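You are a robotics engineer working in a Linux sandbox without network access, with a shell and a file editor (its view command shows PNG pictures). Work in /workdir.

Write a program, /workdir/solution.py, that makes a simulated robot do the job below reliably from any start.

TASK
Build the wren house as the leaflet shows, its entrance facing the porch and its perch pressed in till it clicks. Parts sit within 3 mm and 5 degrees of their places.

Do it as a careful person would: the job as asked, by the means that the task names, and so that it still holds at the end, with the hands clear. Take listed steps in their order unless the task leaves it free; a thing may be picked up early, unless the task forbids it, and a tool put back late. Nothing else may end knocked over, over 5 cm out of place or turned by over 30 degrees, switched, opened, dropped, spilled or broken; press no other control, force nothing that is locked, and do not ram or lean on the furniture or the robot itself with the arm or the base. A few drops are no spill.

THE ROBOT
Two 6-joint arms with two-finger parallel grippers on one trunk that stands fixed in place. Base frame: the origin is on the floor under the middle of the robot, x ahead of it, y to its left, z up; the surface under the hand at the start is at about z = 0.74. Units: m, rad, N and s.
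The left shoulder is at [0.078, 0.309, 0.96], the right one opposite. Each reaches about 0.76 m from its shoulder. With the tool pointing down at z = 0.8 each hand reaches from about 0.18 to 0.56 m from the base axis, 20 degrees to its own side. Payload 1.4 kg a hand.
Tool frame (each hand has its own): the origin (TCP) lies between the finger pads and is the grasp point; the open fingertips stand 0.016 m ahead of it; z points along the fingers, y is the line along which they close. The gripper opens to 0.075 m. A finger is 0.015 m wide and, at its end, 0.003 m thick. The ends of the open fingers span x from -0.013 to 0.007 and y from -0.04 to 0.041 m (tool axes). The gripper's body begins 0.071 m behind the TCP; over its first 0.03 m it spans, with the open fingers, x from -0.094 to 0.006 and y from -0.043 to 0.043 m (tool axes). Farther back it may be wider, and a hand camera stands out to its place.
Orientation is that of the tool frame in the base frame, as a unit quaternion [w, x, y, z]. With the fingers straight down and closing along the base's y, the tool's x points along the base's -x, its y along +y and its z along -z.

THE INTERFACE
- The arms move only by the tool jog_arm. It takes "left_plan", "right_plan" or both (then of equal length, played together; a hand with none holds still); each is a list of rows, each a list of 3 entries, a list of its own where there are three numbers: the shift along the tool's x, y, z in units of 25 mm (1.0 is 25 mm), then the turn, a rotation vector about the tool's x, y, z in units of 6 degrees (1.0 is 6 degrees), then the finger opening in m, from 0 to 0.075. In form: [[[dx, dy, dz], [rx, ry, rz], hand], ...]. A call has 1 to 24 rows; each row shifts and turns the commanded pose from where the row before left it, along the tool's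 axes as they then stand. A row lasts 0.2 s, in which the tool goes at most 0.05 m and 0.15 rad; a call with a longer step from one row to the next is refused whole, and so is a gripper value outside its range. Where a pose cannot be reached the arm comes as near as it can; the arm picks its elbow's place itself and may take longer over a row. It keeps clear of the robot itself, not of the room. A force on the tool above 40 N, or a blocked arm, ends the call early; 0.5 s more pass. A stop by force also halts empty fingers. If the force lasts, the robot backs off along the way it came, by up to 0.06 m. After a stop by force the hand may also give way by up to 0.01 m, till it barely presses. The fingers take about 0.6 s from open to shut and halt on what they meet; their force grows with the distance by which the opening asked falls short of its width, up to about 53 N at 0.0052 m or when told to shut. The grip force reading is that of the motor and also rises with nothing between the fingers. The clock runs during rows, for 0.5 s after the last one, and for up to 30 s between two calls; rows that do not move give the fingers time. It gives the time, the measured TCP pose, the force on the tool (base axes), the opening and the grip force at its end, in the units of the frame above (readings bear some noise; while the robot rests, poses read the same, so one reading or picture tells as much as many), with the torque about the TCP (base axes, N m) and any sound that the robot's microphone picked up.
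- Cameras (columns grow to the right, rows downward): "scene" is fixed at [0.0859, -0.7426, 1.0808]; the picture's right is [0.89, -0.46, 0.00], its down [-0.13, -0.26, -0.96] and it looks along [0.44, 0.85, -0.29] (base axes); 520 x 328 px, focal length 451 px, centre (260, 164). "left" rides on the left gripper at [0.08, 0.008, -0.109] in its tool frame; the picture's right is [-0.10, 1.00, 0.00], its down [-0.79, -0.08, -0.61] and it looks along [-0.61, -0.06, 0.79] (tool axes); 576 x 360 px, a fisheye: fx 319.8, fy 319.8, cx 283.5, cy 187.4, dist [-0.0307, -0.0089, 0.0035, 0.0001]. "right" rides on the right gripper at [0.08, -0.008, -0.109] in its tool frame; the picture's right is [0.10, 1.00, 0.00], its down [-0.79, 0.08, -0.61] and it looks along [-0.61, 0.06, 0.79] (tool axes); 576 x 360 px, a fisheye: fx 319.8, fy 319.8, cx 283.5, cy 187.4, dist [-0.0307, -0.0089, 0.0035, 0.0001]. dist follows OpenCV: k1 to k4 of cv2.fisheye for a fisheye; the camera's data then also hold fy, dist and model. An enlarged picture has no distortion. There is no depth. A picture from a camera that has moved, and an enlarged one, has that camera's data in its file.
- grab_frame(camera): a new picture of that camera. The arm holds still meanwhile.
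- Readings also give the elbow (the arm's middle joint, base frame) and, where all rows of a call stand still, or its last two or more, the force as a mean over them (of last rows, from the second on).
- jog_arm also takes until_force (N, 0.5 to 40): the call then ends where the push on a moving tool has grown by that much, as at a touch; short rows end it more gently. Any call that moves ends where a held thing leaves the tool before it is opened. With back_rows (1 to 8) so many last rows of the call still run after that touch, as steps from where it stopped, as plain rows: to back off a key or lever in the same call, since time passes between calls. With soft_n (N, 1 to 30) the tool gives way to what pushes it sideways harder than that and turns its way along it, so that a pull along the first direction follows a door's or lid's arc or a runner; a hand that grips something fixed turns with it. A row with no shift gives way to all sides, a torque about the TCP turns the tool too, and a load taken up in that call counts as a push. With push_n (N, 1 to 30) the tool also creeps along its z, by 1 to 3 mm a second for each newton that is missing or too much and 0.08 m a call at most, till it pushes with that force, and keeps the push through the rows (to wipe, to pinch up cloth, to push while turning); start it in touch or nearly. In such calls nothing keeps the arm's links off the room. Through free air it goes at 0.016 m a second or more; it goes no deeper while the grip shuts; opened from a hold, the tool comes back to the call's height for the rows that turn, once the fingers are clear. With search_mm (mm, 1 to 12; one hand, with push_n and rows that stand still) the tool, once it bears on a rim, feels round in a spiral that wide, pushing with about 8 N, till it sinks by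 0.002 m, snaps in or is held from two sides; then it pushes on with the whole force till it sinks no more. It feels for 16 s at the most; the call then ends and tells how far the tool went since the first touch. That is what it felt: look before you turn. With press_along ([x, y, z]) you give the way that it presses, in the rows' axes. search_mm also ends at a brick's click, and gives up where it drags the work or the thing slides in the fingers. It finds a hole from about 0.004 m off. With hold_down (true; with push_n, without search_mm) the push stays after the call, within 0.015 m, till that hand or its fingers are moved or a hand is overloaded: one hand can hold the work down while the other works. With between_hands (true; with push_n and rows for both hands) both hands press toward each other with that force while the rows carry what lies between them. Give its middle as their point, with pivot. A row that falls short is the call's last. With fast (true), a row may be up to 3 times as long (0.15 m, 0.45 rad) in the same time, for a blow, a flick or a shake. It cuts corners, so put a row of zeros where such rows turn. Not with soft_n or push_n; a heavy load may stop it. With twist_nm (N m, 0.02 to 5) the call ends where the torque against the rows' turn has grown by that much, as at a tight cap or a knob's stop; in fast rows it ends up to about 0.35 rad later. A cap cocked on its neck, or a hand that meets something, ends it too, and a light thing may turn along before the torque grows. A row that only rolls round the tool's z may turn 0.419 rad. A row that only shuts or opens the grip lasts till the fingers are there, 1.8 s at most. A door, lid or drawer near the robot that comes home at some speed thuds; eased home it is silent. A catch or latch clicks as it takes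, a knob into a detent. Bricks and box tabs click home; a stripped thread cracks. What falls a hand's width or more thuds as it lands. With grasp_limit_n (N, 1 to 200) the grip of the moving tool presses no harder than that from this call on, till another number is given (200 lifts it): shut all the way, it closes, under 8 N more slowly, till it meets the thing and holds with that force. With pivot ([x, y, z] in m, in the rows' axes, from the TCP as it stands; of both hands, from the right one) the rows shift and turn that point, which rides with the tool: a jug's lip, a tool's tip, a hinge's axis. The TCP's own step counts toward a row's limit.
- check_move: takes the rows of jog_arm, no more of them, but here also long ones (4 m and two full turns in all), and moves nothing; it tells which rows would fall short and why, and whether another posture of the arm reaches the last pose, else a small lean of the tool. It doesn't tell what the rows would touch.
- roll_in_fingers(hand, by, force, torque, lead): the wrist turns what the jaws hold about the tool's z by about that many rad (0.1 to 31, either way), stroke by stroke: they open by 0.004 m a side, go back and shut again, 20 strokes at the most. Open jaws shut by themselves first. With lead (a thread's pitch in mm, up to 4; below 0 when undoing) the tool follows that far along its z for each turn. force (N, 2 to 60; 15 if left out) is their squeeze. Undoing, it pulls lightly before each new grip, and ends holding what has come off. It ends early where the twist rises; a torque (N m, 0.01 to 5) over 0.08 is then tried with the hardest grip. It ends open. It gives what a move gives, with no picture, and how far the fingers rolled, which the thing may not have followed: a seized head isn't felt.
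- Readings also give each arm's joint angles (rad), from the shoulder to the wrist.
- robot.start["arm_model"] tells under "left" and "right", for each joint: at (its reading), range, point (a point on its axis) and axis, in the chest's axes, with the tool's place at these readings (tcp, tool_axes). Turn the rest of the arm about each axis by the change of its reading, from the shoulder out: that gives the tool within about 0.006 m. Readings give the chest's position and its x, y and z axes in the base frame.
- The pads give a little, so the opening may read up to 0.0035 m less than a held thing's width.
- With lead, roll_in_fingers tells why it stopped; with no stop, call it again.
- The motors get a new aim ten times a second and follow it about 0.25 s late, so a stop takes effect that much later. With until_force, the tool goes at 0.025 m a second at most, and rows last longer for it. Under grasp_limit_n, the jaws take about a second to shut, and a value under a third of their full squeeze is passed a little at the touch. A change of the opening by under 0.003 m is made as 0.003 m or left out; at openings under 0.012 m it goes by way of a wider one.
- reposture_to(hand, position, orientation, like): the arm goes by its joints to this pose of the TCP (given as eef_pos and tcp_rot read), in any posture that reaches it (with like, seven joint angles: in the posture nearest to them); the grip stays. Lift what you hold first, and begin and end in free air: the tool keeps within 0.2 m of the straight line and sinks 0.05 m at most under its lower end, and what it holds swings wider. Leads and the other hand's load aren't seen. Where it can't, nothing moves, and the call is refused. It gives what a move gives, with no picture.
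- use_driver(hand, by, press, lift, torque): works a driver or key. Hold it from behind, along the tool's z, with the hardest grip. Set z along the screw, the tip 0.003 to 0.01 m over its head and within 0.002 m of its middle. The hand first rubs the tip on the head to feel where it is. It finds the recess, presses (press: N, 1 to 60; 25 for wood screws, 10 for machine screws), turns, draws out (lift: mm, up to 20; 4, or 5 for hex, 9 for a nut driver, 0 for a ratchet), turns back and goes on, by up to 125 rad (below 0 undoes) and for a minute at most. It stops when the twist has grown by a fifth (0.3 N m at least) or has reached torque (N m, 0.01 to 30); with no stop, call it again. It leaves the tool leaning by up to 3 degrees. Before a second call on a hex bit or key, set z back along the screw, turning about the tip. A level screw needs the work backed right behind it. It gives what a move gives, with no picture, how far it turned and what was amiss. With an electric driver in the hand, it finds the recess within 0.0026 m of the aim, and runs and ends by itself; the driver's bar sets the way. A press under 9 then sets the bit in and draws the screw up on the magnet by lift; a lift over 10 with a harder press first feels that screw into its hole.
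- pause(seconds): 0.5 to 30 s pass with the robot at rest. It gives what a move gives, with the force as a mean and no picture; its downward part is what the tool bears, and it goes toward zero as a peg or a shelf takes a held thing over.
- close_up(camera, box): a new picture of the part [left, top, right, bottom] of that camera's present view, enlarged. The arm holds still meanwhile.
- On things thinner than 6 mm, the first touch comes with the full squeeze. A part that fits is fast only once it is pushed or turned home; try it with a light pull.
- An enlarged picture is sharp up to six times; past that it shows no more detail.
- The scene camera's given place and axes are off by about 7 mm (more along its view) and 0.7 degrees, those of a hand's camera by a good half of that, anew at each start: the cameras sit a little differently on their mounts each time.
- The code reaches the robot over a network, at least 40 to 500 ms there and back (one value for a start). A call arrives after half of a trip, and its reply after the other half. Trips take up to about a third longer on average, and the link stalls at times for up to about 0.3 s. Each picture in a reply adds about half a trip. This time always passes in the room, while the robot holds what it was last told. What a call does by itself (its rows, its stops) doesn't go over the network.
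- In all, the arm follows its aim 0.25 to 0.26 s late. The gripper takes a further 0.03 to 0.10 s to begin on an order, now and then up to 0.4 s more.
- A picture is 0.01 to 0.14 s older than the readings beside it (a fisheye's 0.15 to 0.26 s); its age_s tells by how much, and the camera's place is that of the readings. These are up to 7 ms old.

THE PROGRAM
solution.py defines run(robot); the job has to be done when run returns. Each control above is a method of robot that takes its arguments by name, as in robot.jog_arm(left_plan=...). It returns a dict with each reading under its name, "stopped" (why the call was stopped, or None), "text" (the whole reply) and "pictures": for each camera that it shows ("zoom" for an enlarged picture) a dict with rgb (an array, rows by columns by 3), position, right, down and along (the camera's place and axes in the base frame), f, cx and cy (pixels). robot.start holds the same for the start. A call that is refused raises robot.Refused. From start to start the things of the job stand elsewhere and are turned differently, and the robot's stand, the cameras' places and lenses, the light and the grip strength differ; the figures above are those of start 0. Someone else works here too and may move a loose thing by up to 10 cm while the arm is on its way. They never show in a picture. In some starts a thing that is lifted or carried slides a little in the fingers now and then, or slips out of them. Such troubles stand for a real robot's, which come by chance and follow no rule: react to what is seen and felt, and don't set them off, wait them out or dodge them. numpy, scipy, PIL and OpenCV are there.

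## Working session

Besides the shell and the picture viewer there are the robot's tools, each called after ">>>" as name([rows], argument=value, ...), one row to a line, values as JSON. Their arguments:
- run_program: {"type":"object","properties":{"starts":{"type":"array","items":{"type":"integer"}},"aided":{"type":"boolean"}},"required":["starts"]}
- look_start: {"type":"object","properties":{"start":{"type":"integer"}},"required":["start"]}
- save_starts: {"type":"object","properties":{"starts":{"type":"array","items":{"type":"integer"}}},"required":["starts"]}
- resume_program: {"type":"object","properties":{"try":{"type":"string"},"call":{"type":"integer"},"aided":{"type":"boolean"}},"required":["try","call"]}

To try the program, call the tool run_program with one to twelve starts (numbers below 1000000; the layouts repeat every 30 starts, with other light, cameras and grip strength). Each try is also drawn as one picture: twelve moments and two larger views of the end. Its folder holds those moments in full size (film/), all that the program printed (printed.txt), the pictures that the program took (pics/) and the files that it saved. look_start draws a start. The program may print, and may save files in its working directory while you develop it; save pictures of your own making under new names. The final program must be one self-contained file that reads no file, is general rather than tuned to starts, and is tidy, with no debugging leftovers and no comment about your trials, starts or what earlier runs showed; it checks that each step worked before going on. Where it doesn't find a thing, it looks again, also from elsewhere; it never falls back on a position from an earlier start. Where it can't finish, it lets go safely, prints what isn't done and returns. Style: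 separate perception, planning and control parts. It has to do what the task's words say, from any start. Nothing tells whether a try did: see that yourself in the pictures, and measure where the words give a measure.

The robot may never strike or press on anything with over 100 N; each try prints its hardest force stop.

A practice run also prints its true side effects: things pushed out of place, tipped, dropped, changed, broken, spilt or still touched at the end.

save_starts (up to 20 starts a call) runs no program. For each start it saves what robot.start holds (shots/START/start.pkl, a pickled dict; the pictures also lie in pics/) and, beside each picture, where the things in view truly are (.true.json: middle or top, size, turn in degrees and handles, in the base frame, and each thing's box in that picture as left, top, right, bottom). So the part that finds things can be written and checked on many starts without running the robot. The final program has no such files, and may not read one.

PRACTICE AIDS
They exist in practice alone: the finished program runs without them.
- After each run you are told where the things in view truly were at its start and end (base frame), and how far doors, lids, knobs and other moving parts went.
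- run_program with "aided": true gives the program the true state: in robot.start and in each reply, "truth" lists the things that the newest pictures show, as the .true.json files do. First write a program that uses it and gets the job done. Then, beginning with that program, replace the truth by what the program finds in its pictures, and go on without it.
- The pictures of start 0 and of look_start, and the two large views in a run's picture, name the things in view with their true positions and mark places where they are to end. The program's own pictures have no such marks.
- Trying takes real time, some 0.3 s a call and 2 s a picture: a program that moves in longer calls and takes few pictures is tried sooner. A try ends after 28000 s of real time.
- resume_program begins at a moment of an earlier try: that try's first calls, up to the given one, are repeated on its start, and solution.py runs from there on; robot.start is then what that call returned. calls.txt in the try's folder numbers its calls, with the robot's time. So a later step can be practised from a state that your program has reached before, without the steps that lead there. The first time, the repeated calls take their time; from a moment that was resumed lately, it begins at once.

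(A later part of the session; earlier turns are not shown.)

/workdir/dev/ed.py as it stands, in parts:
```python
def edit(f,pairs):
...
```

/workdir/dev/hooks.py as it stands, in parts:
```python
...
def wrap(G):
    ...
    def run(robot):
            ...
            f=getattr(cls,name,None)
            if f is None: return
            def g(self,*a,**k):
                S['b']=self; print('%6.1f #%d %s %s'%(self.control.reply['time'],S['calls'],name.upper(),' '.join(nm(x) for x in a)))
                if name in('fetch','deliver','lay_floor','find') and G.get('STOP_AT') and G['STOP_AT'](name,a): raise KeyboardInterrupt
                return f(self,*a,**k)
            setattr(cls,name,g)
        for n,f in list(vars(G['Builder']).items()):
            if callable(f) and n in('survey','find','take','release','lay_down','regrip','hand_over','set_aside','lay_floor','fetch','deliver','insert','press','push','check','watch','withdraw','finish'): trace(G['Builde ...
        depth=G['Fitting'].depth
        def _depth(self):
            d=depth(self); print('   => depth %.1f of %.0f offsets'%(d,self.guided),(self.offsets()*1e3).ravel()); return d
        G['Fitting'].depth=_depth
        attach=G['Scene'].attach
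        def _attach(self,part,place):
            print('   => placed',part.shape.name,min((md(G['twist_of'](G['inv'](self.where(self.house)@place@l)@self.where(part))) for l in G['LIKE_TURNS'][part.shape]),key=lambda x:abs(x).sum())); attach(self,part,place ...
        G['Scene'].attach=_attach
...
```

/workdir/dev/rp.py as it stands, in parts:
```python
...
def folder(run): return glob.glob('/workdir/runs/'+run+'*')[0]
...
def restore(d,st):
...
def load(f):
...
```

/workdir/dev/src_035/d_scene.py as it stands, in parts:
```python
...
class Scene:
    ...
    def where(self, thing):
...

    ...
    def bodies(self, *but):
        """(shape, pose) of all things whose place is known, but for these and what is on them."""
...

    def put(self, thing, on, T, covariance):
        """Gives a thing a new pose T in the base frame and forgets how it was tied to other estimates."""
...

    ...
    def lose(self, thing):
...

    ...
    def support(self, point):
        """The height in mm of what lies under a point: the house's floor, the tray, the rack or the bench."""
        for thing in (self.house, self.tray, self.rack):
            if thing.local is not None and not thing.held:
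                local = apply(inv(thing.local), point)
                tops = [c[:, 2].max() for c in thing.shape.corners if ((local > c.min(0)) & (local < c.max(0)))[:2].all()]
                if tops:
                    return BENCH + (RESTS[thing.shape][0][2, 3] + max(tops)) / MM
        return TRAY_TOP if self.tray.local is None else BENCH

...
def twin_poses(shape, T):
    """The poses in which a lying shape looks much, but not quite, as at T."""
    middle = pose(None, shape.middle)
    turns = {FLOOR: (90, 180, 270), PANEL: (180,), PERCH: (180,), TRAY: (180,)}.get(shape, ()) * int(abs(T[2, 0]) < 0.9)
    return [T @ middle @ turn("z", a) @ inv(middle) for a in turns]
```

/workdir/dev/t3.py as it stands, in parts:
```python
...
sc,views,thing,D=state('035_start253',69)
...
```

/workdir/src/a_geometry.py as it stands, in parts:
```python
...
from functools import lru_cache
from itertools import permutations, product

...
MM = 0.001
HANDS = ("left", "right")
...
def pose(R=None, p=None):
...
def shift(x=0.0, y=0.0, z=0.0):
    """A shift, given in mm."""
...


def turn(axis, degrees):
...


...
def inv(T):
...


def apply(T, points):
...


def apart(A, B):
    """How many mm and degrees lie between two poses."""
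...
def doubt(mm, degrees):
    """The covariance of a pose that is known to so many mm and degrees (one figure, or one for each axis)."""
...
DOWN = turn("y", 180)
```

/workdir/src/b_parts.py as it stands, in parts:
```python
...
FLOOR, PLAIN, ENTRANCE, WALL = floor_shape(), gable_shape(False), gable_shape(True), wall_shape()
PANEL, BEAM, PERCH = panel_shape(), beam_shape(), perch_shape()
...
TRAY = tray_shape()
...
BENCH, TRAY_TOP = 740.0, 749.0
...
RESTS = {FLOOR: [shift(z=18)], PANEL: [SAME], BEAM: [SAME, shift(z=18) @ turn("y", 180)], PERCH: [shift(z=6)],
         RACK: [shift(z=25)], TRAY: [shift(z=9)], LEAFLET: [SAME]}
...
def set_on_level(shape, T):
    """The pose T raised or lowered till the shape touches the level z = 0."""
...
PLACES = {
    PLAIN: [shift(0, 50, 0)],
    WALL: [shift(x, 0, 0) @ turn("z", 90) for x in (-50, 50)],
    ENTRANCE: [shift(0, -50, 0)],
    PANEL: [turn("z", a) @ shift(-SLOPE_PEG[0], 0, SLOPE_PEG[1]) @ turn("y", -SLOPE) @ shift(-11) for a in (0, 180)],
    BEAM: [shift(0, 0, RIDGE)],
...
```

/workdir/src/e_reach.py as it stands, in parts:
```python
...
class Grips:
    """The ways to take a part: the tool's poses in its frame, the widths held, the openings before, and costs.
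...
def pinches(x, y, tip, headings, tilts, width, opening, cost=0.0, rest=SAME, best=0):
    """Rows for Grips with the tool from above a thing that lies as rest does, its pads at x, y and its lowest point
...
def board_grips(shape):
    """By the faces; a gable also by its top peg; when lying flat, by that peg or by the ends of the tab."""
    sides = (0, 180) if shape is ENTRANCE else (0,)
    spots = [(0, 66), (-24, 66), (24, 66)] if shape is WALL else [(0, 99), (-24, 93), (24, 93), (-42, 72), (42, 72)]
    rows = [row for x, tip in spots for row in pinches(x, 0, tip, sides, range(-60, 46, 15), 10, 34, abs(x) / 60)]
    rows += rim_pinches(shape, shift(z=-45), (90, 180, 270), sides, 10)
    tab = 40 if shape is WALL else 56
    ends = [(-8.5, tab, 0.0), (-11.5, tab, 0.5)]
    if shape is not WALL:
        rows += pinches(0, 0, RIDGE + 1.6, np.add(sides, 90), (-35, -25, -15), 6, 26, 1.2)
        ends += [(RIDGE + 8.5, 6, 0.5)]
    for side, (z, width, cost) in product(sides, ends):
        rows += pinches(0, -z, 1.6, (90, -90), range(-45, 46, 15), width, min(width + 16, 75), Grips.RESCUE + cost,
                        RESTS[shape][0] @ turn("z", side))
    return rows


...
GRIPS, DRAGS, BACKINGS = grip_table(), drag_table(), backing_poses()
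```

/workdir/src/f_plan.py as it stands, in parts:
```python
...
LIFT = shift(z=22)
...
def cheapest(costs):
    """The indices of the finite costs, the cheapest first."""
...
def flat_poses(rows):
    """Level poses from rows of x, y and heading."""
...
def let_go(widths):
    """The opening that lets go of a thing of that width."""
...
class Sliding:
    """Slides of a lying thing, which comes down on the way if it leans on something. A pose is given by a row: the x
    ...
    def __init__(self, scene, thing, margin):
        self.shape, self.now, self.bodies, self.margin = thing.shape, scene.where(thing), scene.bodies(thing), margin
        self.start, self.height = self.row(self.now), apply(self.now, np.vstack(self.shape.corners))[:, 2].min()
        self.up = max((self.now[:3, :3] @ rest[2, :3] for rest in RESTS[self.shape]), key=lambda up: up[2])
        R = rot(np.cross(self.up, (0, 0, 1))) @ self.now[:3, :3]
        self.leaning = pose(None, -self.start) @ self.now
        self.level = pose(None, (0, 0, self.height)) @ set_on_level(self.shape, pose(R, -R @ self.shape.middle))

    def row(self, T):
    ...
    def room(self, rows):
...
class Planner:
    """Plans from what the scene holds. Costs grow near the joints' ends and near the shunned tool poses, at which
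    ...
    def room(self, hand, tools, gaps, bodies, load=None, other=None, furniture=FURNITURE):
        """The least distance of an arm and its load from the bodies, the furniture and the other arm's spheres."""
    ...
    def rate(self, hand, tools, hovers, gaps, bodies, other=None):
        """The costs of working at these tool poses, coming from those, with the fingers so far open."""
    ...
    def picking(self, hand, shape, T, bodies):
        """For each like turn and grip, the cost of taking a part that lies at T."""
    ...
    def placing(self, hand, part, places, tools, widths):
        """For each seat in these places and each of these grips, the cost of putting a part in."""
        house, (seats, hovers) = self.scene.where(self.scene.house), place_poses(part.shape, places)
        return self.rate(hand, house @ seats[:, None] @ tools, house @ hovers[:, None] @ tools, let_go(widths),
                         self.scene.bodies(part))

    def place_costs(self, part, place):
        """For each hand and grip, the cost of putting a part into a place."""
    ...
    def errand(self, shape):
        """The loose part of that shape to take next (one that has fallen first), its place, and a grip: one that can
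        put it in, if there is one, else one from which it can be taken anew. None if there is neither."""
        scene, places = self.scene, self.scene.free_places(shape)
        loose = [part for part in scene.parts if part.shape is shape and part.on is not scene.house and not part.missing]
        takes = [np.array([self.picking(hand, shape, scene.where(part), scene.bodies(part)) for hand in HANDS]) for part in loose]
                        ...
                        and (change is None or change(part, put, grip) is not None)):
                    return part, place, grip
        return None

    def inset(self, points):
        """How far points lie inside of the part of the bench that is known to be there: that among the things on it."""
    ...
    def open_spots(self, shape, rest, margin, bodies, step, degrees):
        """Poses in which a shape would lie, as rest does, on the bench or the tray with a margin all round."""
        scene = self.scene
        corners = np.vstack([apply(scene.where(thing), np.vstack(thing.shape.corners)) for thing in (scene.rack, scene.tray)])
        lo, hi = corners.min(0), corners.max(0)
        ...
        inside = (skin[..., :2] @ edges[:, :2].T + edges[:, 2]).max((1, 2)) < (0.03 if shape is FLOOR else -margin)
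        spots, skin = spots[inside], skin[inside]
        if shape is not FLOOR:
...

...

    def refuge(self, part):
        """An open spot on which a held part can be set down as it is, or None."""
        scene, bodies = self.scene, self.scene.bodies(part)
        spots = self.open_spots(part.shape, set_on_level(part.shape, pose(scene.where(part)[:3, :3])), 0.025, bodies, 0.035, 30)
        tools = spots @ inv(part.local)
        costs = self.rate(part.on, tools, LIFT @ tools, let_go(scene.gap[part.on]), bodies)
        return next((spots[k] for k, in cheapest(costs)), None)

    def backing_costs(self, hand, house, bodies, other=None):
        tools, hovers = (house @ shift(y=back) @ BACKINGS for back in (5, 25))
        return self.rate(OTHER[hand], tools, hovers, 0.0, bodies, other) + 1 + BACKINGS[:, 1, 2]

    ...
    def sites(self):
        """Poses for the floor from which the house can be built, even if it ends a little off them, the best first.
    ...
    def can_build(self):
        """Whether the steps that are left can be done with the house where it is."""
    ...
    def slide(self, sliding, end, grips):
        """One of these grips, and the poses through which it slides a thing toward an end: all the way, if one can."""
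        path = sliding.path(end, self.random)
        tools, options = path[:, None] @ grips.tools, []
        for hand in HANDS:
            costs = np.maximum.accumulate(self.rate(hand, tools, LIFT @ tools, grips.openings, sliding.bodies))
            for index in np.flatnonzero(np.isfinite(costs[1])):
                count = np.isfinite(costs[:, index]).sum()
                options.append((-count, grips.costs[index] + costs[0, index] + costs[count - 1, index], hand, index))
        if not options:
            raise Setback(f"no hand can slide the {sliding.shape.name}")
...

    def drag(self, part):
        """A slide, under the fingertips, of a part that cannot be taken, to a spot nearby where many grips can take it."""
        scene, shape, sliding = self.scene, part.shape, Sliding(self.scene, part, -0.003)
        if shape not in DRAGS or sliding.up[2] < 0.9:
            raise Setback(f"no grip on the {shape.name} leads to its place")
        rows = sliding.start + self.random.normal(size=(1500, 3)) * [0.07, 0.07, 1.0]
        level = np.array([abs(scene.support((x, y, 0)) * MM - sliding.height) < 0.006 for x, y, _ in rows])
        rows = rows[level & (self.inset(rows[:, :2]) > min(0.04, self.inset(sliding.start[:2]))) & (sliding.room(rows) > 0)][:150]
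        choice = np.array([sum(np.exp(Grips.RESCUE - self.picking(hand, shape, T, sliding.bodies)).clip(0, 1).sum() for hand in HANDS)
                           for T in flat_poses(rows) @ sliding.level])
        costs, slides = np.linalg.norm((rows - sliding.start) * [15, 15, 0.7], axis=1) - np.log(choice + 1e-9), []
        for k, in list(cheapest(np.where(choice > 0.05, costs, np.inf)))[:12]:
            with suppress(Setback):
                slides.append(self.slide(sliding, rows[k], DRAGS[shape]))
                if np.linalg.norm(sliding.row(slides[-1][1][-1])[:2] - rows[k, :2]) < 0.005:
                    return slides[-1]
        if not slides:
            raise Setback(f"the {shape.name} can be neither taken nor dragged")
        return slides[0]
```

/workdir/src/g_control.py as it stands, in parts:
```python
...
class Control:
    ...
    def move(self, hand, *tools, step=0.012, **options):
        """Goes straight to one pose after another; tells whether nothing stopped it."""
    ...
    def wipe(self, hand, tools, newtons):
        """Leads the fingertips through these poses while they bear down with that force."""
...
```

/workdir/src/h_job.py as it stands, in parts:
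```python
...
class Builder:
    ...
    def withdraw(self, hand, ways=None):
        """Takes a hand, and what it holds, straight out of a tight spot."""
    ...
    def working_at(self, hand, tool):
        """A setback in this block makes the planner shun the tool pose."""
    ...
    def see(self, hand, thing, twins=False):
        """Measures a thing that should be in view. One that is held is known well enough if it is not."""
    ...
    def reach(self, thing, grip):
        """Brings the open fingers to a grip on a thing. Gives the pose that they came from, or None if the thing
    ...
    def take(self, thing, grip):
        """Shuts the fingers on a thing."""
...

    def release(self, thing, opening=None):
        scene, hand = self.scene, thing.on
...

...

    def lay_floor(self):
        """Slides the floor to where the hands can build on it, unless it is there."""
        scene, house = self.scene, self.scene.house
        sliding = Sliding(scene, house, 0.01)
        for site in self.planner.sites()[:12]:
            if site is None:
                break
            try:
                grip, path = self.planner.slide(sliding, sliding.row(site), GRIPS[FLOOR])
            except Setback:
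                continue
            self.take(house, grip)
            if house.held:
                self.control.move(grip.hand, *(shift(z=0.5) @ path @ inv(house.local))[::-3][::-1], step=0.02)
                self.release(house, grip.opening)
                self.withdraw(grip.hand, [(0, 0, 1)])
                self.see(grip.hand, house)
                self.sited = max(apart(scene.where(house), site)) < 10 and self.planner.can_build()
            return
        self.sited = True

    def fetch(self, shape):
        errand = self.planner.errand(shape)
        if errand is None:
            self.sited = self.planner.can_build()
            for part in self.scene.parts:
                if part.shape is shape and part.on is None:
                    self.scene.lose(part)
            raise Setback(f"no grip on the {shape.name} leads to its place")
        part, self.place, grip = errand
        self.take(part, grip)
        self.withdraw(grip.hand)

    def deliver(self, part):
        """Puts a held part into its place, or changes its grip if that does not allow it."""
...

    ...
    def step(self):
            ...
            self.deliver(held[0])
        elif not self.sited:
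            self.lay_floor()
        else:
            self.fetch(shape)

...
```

```bash
cd /workdir/dev; cat > t.py <<'E'
from rp import *
import time,re
np.set_printoptions(precision=2,suppress=True,linewidth=200)
for s,shape,i in ((2,WALL,0),(2,WALL,1),(5,PLAIN,0),(7,BEAM,0)):
    d=folder('034_start%d'%s); sc=restore(d,pickle.load(open(d+'/end.pkl','rb'))); P=Planner(sc)
    part=[p for p in sc.parts if p.shape is shape and p.on is None][i]; part.missing=False
    sl=Sliding(sc,part,-0.003); print(s,'up',sl.up,'height',sl.height,'room0',sl.room(sl.start),'inset',P.inset(sl.start[:2]))
    rows = sl.start + P.random.normal(size=(1500, 3)) * [0.07, 0.07, 1.0]
    level = np.array([abs(sc.support((x, y, 0)) * MM - sl.height) < 0.006 for x, y, _ in rows])
    a=P.inset(rows[:, :2]) > min(0.04, P.inset(sl.start[:2])); b=sl.room(rows) > 0
    print(level.sum(),a.sum(),b.sum(),(level&a&b).sum()); rows=rows[level&a&b][:150]
    choice = np.array([sum(np.exp(Grips.RESCUE - P.picking(hand, shape, T, sl.bodies)).clip(0, 1).sum() for hand in HANDS) for T in flat_poses(rows) @ sl.level])
    print(np.sort(choice)[::-1][:30])
    costs=np.linalg.norm((rows - sl.start) * [15, 15, 0.7], axis=1) - np.log(choice + 1e-9)
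    for k in np.argsort(costs)[:8]:
        try: g,p=P.slide(sl,rows[k],DRAGS[shape]); r=(g.hand,len(p),sl.row(p[-1]))
        except Setback as e: r=e
        print('   ',rows[k]-sl.start,'%.2f'%choice[k],r)
E
python t.py
```

```text
2 up [ 0.02 -0.08  1.  ] height 0.732906510192082 room0 [-0.] inset 0.109970370360084
0 1239 85 0
[]
2 up [0. 0. 1.] height 0.740020587150786 room0 [0.] inset 0.04073035707359976
1278 706 730 64
[5.61 4.79 4.64 4.32 4.26 4.07 3.6  3.55 3.36 3.25 3.12 2.7  2.46 2.13 2.09 1.52 1.42 1.27 1.26 0.8  0.8  0.78 0.6  0.59 0.55 0.55 0.54 0.49 0.43 0.35]
    [ 0.02 -0.04 -1.23] 5.61 ('right', 6, array([ 0.23,  0.03, -0.37]))
    [ 0.02 -0.03 -0.99] 4.26 ('right', 6, array([ 0.23,  0.03, -0.37]))
    [ 0.02 -0.05 -1.07] 4.64 ('right', 6, array([ 0.23,  0.03, -0.36]))
    [ 0.02 -0.05 -0.89] 4.07 ('right', 6, array([ 0.23,  0.02, -0.36]))
    [ 0.   -0.02 -1.12] 3.60 ('right', 5, array([ 0.22,  0.04, -0.33]))
    [ 0.03 -0.04 -1.4 ] 4.79 ('right', 6, array([ 0.22,  0.02, -0.35]))
    [ 0.01 -0.05 -0.76] 3.36 ('right', 6, array([ 0.23,  0.02, -0.35]))
    [ 0.01 -0.04 -1.34] 4.32 ('right', 5, array([ 0.22,  0.03, -0.32]))
5 up [0.09 0.09 0.99] height 0.7366986797041681 room0 [-0.] inset 0.24274852520546142
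1255 1497 153 151
[0. 0. 0. 0. 0. 0. 0. 0. 0. 0. 0. 0. 0. 0. 0. 0. 0. 0. 0. 0. 0. 0. 0. 0. 0. 0. 0. 0. 0. 0.]
    [ 0.    0.01 -0.23] 0.00 ('left', 4, array([ 0.48,  0.21, -0.23]))
    [0.02 0.01 0.01] 0.00 ('left', 3, array([0.49, 0.2 , 0.01]))
    [0.01 0.01 0.28] 0.00 ('left', 5, array([0.49, 0.21, 0.28]))
    [0.   0.02 0.14] 0.00 ('left', 4, array([0.48, 0.22, 0.14]))
    [ 0.    0.02 -0.28] 0.00 ('left', 5, array([ 0.48,  0.22, -0.28]))
    [ 0.01  0.02 -0.1 ] 0.00 ('left', 4, array([ 0.49,  0.22, -0.1 ]))
    [-0.01  0.02 -0.27] 0.00 ('left', 5, array([ 0.47,  0.22, -0.27]))
    [ 0.02 -0.   -0.2 ] 0.00 ('left', 5, array([ 0.5,  0.2, -0.2]))
7 up [ 0. -0.  1.] height 0.740037844561855 room0 [0.01] inset 0.039349024080835016
1188 704 562 82
[6.74 6.42 5.42 5.42 5.04 4.91 4.52 3.37 1.96 1.95 1.86 1.74 1.57 1.52 1.42 1.09 0.94 0.78 0.61 0.59 0.52 0.52 0.5  0.44 0.41 0.41 0.38 0.37 0.32 0.3 ]
    [ 0.02  0.06 -1.22] 6.74 ('right', 6, array([ 0.23, -0.  , -0.37]))
    [ 0.02  0.06 -1.23] 6.42 ('right', 6, array([ 0.23, -0.  , -0.37]))
    [ 0.01  0.05 -1.34] 5.42 ('right', 7, array([ 0.23, -0.  , -0.43]))
    [ 0.01  0.05 -1.14] 4.52 ('right', 8, array([ 0.22,  0.  , -0.48]))
    [ 0.03  0.05 -1.12] 5.04 ('right', 7, array([ 0.23,  0.  , -0.41]))
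    [ 0.02  0.08 -1.34] 5.42 ('right', 7, array([ 0.23,  0.  , -0.41]))
    [ 0.01  0.08 -1.27] 4.91 ('right', 6, array([ 0.22,  0.  , -0.35]))
    [0.02 0.08 1.76] 3.37 ('left', 13, array([0.23, 0.02, 0.79]))
```

```bash
cd /workdir/dev; cat > t.py <<'E'
from ed import edit
edit('f_plan.py',[
('''        self.start, self.height = self.row(self.now), apply(self.now, np.vstack(self.shape.corners))[:, 2].min()
''','''        self.start, lowest = self.row(self.now), apply(self.now, self.shape.skin)[:, 2].min() / MM
        self.height = min(BENCH, BENCH if thing is scene.house else scene.support(self.start), key=lambda z: abs(z - lowest))
'''),
('self.level = pose(None, (0, 0, self.height)) @ set_on_level','self.level = shift(z=self.height) @ set_on_level'),
(('        level = np.array([abs(scene.support','        if not slides:'),'''        level = np.array([abs(scene.support(row) - sliding.height) < 1 for row in rows])
        rows = rows[level & (self.inset(rows[:, :2]) > min(0.04, self.inset(sliding.start[:2]))) & (sliding.room(rows) > 0)][:150]
        choice = np.array([sum(np.exp(Grips.RESCUE - self.picking(hand, shape, T, sliding.bodies)).clip(0, 1).sum() for hand in HANDS)
                           for T in flat_poses(rows) @ sliding.level])

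        def effort(a, b):
            return np.linalg.norm((a - b) * [15, 15, 0.7], axis=-1)

        costs, slides = np.where(choice > 0.05, effort(rows, sliding.start) - np.log(choice + 1e-9), np.inf), []
        for k, in list(cheapest(costs))[:12]:
            with suppress(Setback):
                grip, path = self.slide(sliding, rows[k], DRAGS[shape])
                slides.append((costs[k] + 2 * effort(sliding.row(path[-1]), rows[k]), grip, path))
'''),
('        return slides[0]\n','        return min(slides, key=lambda slide: slide[0])[1:]\n'),
])
edit('e_reach.py',[
('''        rows += pinches(0, -z, 1.6, (90, -90), range(-45, 46, 15), width, min(width + 16, 75), Grips.RESCUE + cost,
                        RESTS[shape][0] @ turn("z", side))
''','''        for tip, more in ((1.6, 0), (4, 1.5)):
            rows += pinches(0, -z, tip, (90, -90), range(-45, 46, 15), width, min(width + 16, 75), Grips.RESCUE + cost + more,
                            RESTS[shape][0] @ turn("z", side))
'''),
])
edit('d_scene.py',[
('local = apply(inv(thing.local), point)\n','local = apply(inv(thing.local), np.r_[point[:2], thing.local[2, 3]])\n'),
('''    middle = pose(None, shape.middle)
    turns = {FLOOR: (90, 180, 270), PANEL: (180,), PERCH: (180,), TRAY: (180,)}.get(shape, ()) * int(abs(T[2, 0]) < 0.9)
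''','''    if shape is WALL:
        return [T @ shift(z=45) @ turn("y", a) @ shift(z=-45) for a in (90, 180, 270)]
    middle = pose(None, shape.middle)
    turns = {FLOOR: (90, 180, 270), PANEL: (180,), PERCH: (180,), TRAY: (180,)}.get(shape, ()) * int(abs(T[2, 0]) < 0.9)
'''),
])
E
python t.py; python t3.py
```

```text
('right', array([-0.  , -0.02,  0.03,  1.98,  1.98, -0.44]))
2 wall [0.26 0.21 0.75] errand False
    the wall can be neither taken nor dragged 1.3647549152374268
2 wall [0.26 0.05 0.75] errand False
    left [-89.44  11.77 -11.77] 9 [ 0.27 -0.01  0.75] (np.float64(67.04323321006535), np.float64(3.355116835129958)) 3.3s
    then True
5 plain gable [0.43 0.16 0.76] errand True
    left [ 79.85   3.93 -41.57] 7 [0.47 0.16 0.75] (np.float64(40.41068459513539), np.float64(23.949319050541664)) 5.5s
    then True
7 ridge beam [ 0.22 -0.02  0.76] errand False
    right [  -7.85   -0.   -179.83] 8 [0.22 0.   0.76] (np.float64(20.906053255156635), np.float64(27.53101904438672)) 1.9s
    then True
8 plain gable [0.37 0.08 0.75] errand True
    left [ -34.94 -113.44 -110.82] 9 [0.33 0.1  0.75] (np.float64(48.40519799755988), np.float64(30.755797753753686)) 2.7s
    then True
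```

```bash
cd /workdir/dev; grep -n "cannot back" -B12 ../runs/034_start9/log.txt | head -30 | cut -c1-150; cat > t.py <<'E'
from rp import *
np.set_printoptions(precision=2,suppress=True,linewidth=200)
d=folder('034_start9'); sc=restore(d,pickle.load(open(d+'/end.pkl','rb'))); P=Planner(sc)
H=sc.where(sc.house); print(H, P.can_build())
perch=sc.parts[-1]; perch.missing=False
for h in HANDS:
    c=P.backing_costs(h,H,sc.bodies()); print(h,np.isfinite(c).sum(),c.min())
print(P.place_costs(perch,PLACES[PERCH][0]))
E
python t.py; grep -n "sight floor" ../runs/034_start9/log.txt | awk '{print $1,$6,$7,$8,$9,$10,$11,$12,$13,$14,$15}' | awk '{s=$NF; sub("s","",s); if (s+0>15) print}' | head
```

```text
838-         v153r sight floor ok 0.84/645 [1.2 1.2 0.1 0.1 0.1 0.1] s23
839-         v154r sight floor ok 0.92/175 [-0.  -0.2  0.1 -0.   0.   0.1] s3
840-         v154r sight perch ok 0.90/54 [-0.5  0.3  1.5  0.  -1.5 -0. ] s3
841-         v155l sight floor ok 0.73/106 [-0.6  0.1  0.2  0.1  0.1 -0.1] s5
842-         v156l sight floor ok 0.79/34 [ 0.1 -0.1  0.   0.   0.  -0.2] s2
843-         v156l sight perch ok 0.92/78 [ 0.6 -0.  -0.  -0.  -0.3 -0. ] s1
844-       l p[288.1 -46.9 805.4] lag[ 2.8  0.1  1.8 -0.2  0.5  0.6] F[ 1.4 -3.8 -0.1] gap 10.6   stops so far: 1, the hardest at 41 N
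845- 846.9 #503 PRESS  
846-         v157r sight floor ok 0.86/607 [-0.   0.2 -0.1 -0.   0.1  0.2] s11
847-         v158r sight floor ok 0.95/182 [-0.1 -0.1  0.  -0.   0.   0.1] s4
848-         v158r sight perch ok 0.82/56 [-0.6  0.1 -0.6 -0.  -0.1  0. ] s1
849-         v159l sight floor ok 0.60/58 [-0.  -0.5  0.2  0.  -0.1 -0.1] s3
850:!! the other hand cannot back the house
--
862-       r p[ 387.1 -173.8  950.5] lag[-1.6 -1.4  2.5  0.4 -0.1 -0.1] F[-0.4 -0.3  0.1] gap 74.6   stops so far: 1, the hardest at 41 N
863-         v163r sight floor ok 0.82/466 [ 0.6  0.3 -0.  -0.   0.1 -0.1] s8
864-         v164r sight floor ok 0.93/285 [-0.3 -0.1 -0.  -0.   0.   0.2] s2
865-         v164r sight perch ok 0.97/38 [-0.4  0.3 -0.4  0.1  0.2  0. ] s1
866-         v165l sight floor ok 0.81/107 [-0.5  0.1  0.1  0.   0.1 -0.1] s3
867-         v166l sight floor ok 0.86/37 [ 0.1 -0.1  0.   0.   0.  -0.2] s1
868-         v166l sight perch ok 1.00/28 [ 0.3 -0.  -0.  -0.  -0.1  0. ] s0
869-       l p[289.5 -48.8 805.9] lag[ 1.1  1.5  1.6 -0.1 -0.2 -0.4] F[ 0.1 -3.1 -0.4] gap 10.6   stops so far: 1, the hardest at 41 N
870- 864.4 #518 PRESS  
871-         v167r sight floor ok 0.83/428 [ 0.3  0.2  0.  -0.   0.   0. ] s4
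872-         v168r sight floor ok 0.91/298 [-0.1 -0.  -0.  -0.   0.   0.2] s2
873-         v169l sight floor ok 0.70/86 [-0.5  0.4  0.5  0.1  0.1 -0.1] s3
874:!! the other hand cannot back the house
--
885-       r p[ 387.8 -176.9  946.7] lag[ 1.6 -0.8  1.5 -0.2 -0.3  0. ] F[-0.9 -0.1  0.2] gap 74.6   stops so far: 1, the hardest at 41 N
886-         v173r sight floor ok 0.83/443 [ 0.   0.3  0.2 -0.   0.2 -0.1] s3
[[ 0.97  0.23  0.02  0.31]
 [-0.23  0.97 -0.    0.04]
 [-0.01 -0.    1.    0.76]
 [ 0.    0.    0.    1.  ]] False
left 0 inf
right 31 0.4532936128175169
[[0.52  inf  inf  inf  inf  inf  inf  inf  inf  inf  inf  inf  inf  inf  inf  inf  inf  inf  inf  inf  inf  inf  inf  inf  inf  inf  inf  inf  inf]
 [ inf  inf  inf  inf  inf  inf  inf  inf  inf  inf  inf  inf  inf  inf  inf  inf  inf  inf  inf  inf  inf  inf  inf  inf  inf  inf  inf  inf  inf]]
172: 0.86/309 [ 1.3 12.1 2.4 0.7 -0.6 -4.6] s379 
181: 0.55/163 [-1.4 4.4 -1.6 0.6 0.3 -0. ] s22 
190: 0.62/180 [-0.2 13.5 -1.2 -0.4 -0.6 -2.5] s307  
214: 0.61/169 [ 1. 21.3 0.2 -0.1 0.1 -2.9] s494 
223: 0.94/272 [ 0.2 1.5 0.6 0. 0.2 -0.1] s23 
232: 0.82/280 [-1.4 33.8 1.5 0.4 0.1 -3. ] s672 
258: 1.00/306 [-0.2 -1.5 0.6 -0.3 0. -0.1] s16  
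838: 0.84/645 [1.2 1.2 0.1 0.1 0.1 0.1] s23  
```

```bash
cd /workdir/dev; cat > t.py <<'E'
from ed import edit
edit('f_plan.py',[
(('''        corners = np.vstack([apply(scene.where(thing), np.vstack(thing.shape.corners)) for thing in (scene.rack, scene.tray)])''','''        spots, skin = spots[inside], skin[inside]'''),
'''        spots = flat_poses(np.mgrid[0.2:0.6:step, -0.45:0.48:step, 0:6.28:np.radians(degrees)].reshape(3, -1).T) @ rest
        spots[:, 2, 3] += [(BENCH if shape is FLOOR else scene.support(p)) * MM for p, in apply(spots, [shape.middle])]
        skin = apply(spots, shape.skin[::2])
        inside = self.inset(skin[..., :2]).min(1) > (-0.03 if shape is FLOOR else margin)
'''),
(('    def refuge(self, part):','    def backing_costs'),'''    def refuge(self, part):
        """An open spot on which a held part can be set down as it is, or else hanging from the hand; or None."""
        scene, bodies = self.scene, self.scene.bodies(part)
        for T, margin in product((scene.where(part), DOWN @ part.local), (0.025, 0.008)):
            spots = self.open_spots(part.shape, set_on_level(part.shape, pose(T[:3, :3])), margin, bodies, 0.035, 30)
            tools = spots @ inv(part.local)
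            for k, in cheapest(self.rate(part.on, tools, LIFT @ tools, let_go(scene.gap[part.on]), bodies)):
                return spots[k]
        return None

'''),
('''        tools, options = path[:, None] @ grips.tools, []
        for hand in HANDS:
            costs = np.maximum.accumulate(self.rate(hand, tools, LIFT @ tools, grips.openings, sliding.bodies))
''','''        tools, options = path[:, None] @ grips.tools, []
        standing = [body for body in self.scene.bodies() if body[0] is not sliding.shape]
        for hand in HANDS:
            costs = self.rate(hand, tools, LIFT @ tools, grips.openings, sliding.bodies)
            costs[0] = np.maximum(costs[0], self.rate(hand, tools[0], LIFT @ tools[0], grips.openings, standing))
            costs = np.maximum.accumulate(costs)
'''),
('''        put it in, if there is one, else one from which it can be taken anew. None if there is neither."""''','''        put it in, if there is one, else one from which it can be taken anew, else None."""'''),
('''                    return part, place, grip
        return None
''','''                    return part, place, grip
        return part, place, None
'''),
('''        return self.rate(hand, house @ seats[:, None] @ tools, house @ hovers[:, None] @ tools, let_go(widths),
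                         self.scene.bodies(part))
''','''        bodies = self.scene.bodies(part)
        costs = self.rate(hand, house @ seats[:, None] @ tools, house @ hovers[:, None] @ tools, let_go(widths), bodies)
        return costs + (self.backing_costs(hand, house, bodies).min() if part.shape is PERCH else 0)
'''),
])
edit('h_job.py',[
(('    def drag(self, part):','    def release(self'),'''    def drag(self, part):
        """Drags a part that cannot be taken to where it can; it is looked for anew in any case."""
        scene, planned = self.scene, self.scene.where(part)
        try:
            grip, path = self.planner.drag(part)
            with self.working_at(grip.hand, planned @ grip.tool):
                if self.reach(part, grip) is None:
                    return
                path = pose(None, (scene.where(part) - planned)[:3, 3]) @ path
                scene.put(part, None, path[-1], doubt(20, 15))
                part.fallen = True
                self.control.wipe(grip.hand, shift(z=-1.5) @ path @ grip.tool, 4)
            self.withdraw(grip.hand)
        finally:
            scene.lose(part)

'''),
(('    def lay_floor(self):','    def deliver(self'),'''    def lay_floor(self):
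        """Slides the floor toward where the hands can build on it best; tells whether there was a way to do so."""
        scene, house = self.scene, self.scene.house
        sliding = Sliding(scene, house, 0.01)
        for site in takewhile(lambda site: site is not None, self.planner.sites()[:12]):
            try:
                grip, path = self.planner.slide(sliding, sliding.row(site), GRIPS[FLOOR])
            except Setback:
                continue
            self.take(house, grip)
            if house.held:
                self.control.move(grip.hand, *(shift(z=0.5) @ path @ inv(house.local))[::-3][::-1], step=0.02)
                self.release(house, grip.opening)
                self.withdraw(grip.hand, [(0, 0, 1)])
                self.see(grip.hand, house)
                self.sited = max(apart(scene.where(house), site)) < 10
            return True
        self.sited = True
        return False

    def fetch(self, shape):
        """Takes a part of that shape, once the floor is in a fit place and the part can be taken."""
        if not (self.sited and self.planner.can_build()) and self.lay_floor():
            return
        part, self.place, grip = self.planner.errand(shape)
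        if grip is None:
            return self.drag(part)
        self.take(part, grip)
        self.withdraw(grip.hand)

'''),
('''        elif not self.sited:
            self.lay_floor()
''',''),
])
edit('a_geometry.py',[('from itertools import permutations, product','from itertools import permutations, product, takewhile')])
E
python t.py; sed -i "s/'hand_over','set_aside'/'hand_over','drag','set_aside'/" hooks.py; cat mock2.py | head -70; cat mock.py
```

```text
import sys
args=sys.argv[1:]; sys.argv=sys.argv[:1]
exec(open('mock.py').read())
def trace(name):
    f=getattr(Builder,name)
    def g(self,*a,**k):
        d=[]
        for x in a:
            if isinstance(x,Thing): d.append(x.shape.name+str((self.scene.where(x)[:3,3]*1e3).round()))
            if isinstance(x,Grip): d.append(x.hand+str(np.r_[twist_of(x.tool)[:3]*1e3,np.degrees(twist_of(x.tool)[3:])].round()))
        print('   ',name,*d); return f(self,*a,**k)
    setattr(Builder,name,g)
for n in ('take','lay_down','deliver','release'): trace(n)
for LAY in [int(a) for a in args]:
    m=Mock(LAY); t0=time.time(); b=Builder(m); b.build(); print(LAY,'left',[s.name for s in b.left_to_do()],'sim %.0f calls %d pics %d cpu %.0f'%(m.t,m.calls,m.pics,time.time()-t0),flush=True)
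"""Kinematic stand-in for the robot, to shake out slips in the program's logic (no vision, no contact)."""
from dbg import *
import h_job; from h_job import *
import study,t_plan
class Mock:
    class Refused(Exception): pass
    def __init__(s,lay):
        s.start=pickle.load(open(f'/workdir/shots/{lay}/start.pkl','rb')); s.T={h:read_pose(s.start,h) for h in HANDS}; s.gap={h:0.075 for h in HANDS}; s.t=0; s.calls=0; s.pics=0
        s.X={h:inv(s.T[h])@camera_of(s.start['pictures'][h]) for h in HANDS}; s.width=0.01; s.nudges=0
    def jog_arm(s,left_plan=None,right_plan=None,**k):
        for h,p in zip(HANDS,(left_plan,right_plan)):
            for d,w,g in p or []:
                assert len(p)<=24 and np.linalg.norm(d)<=2 and np.linalg.norm(w)*np.radians(6)<=0.15 and 0<=g<=0.075,(d,w,g)
                s.T[h]=s.T[h]@twist(np.r_[np.array(d)*0.025,np.array(w)*np.radians(6)]); s.gap[h]=g if g else (s.width if s.who==h else 0)
        s.t+=0.2*len(left_plan or right_plan)+0.8; s.calls+=1; s.nudges+=bool(left_plan and right_plan)
        r=dict(text='heard: snap' if s.nudges==4 else '',stopped=None,time=s.t)
        for h in HANDS:
            x,y,z,w=Rotation.from_matrix(s.T[h][:3,:3]).as_quat(); r.update({h+'_tcp_rot':[w,x,y,z],h+'_eef_pos':s.T[h][:3,3].tolist(),h+'_finger_gap':s.gap[h],h+'_force':[0,0,0]})
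        return r
    def grab_frame(s,camera):
        C=s.T[camera]@s.X[camera]; p=dict(s.start['pictures'][camera],right=C[:3,0],down=C[:3,1],along=C[:3,2],position=C[:3,3]); s.pics+=1
        return dict(pictures={camera:p,'zoom':p})
    def close_up(s,camera,box): return s.grab_frame(camera)
def stock(self,views):
    for a,b in zip(self.things,t_plan.scene_of(LAY).things): a.missing=False; self.covariance[a.rows,a.rows]=1e-6; a.local=b.local
Scene.take_stock=stock; Scene.find_fingers=lambda s,v:True; Scene.sight=lambda s,*a,**k:True
depth=Fitting.depth
Fitting.depth=lambda s: 5 if s.part.shape is PERCH else depth(s)
def attempt(self,action,*a):
    try: action(*a)
    except Setback as e: self.setback=e; print('  !!',e); return False
    return True
Builder.attempt=attempt
take=Builder.take
def take2(self,thing,grip): self.control.robot.width=grip.width; self.control.robot.who=grip.hand; return take(self,thing,grip)
Builder.take=take2
for LAY in [int(a) for a in sys.argv[1:]]:
    m=Mock(LAY); t0=time.time(); b=Builder(m); b.build(); print(LAY,'left',[s.name for s in b.left_to_do()],'sim %.0f calls %d pics %d cpu %.0f'%(m.t,m.calls,m.pics,time.time()-t0),flush=True)
```

```bash
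cd /workdir; ls; ls src dev; wc -l src/*.py
```

```text
dev
mont.py
pics
runs
shots
solution.py
src
start0
dev:
KEEP
__pycache__
allplan.sh
an1.py
an2.py
an3.py
an4.py
an_share.py
calib.py
calib2.py
corpus.py
dbg.py
draw.py
ed.py
exp1.py
exp_stir.py
explore.py
fing.py
fing2.py
hooks.py
jumps.py
kerr.py
kerr2.py
kin.py
layouts.pkl
m.py
mkexp.sh
mock.py
mock2.py
parts0.py
plot.py
press.py
resume_part.py
rp.py
s.py
shapes.py
snaps.py
src_022
src_030
src_031
src_035
study.py
t.py
t1.py
t2.py
t3.py
t_guard.py
t_k.py
t_lag.py
t_p2.py
t_perch.py
t_plan.py
t_share.py
t_stock.py
t_survey.py
t_survey2.py
t_survey3.py
t_x.py
takes.py
vis.py

src:
__pycache__
a_geometry.py
b_parts.py
build.py
c_vision.py
d_scene.py
e_reach.py
f_plan.py
g_control.py
h_job.py
   114 src/a_geometry.py
   275 src/b_parts.py
     6 src/build.py
   349 src/c_vision.py
   442 src/d_scene.py
   231 src/e_reach.py
   580 src/f_plan.py
   219 src/g_control.py
   487 src/h_job.py
  2703 total
```

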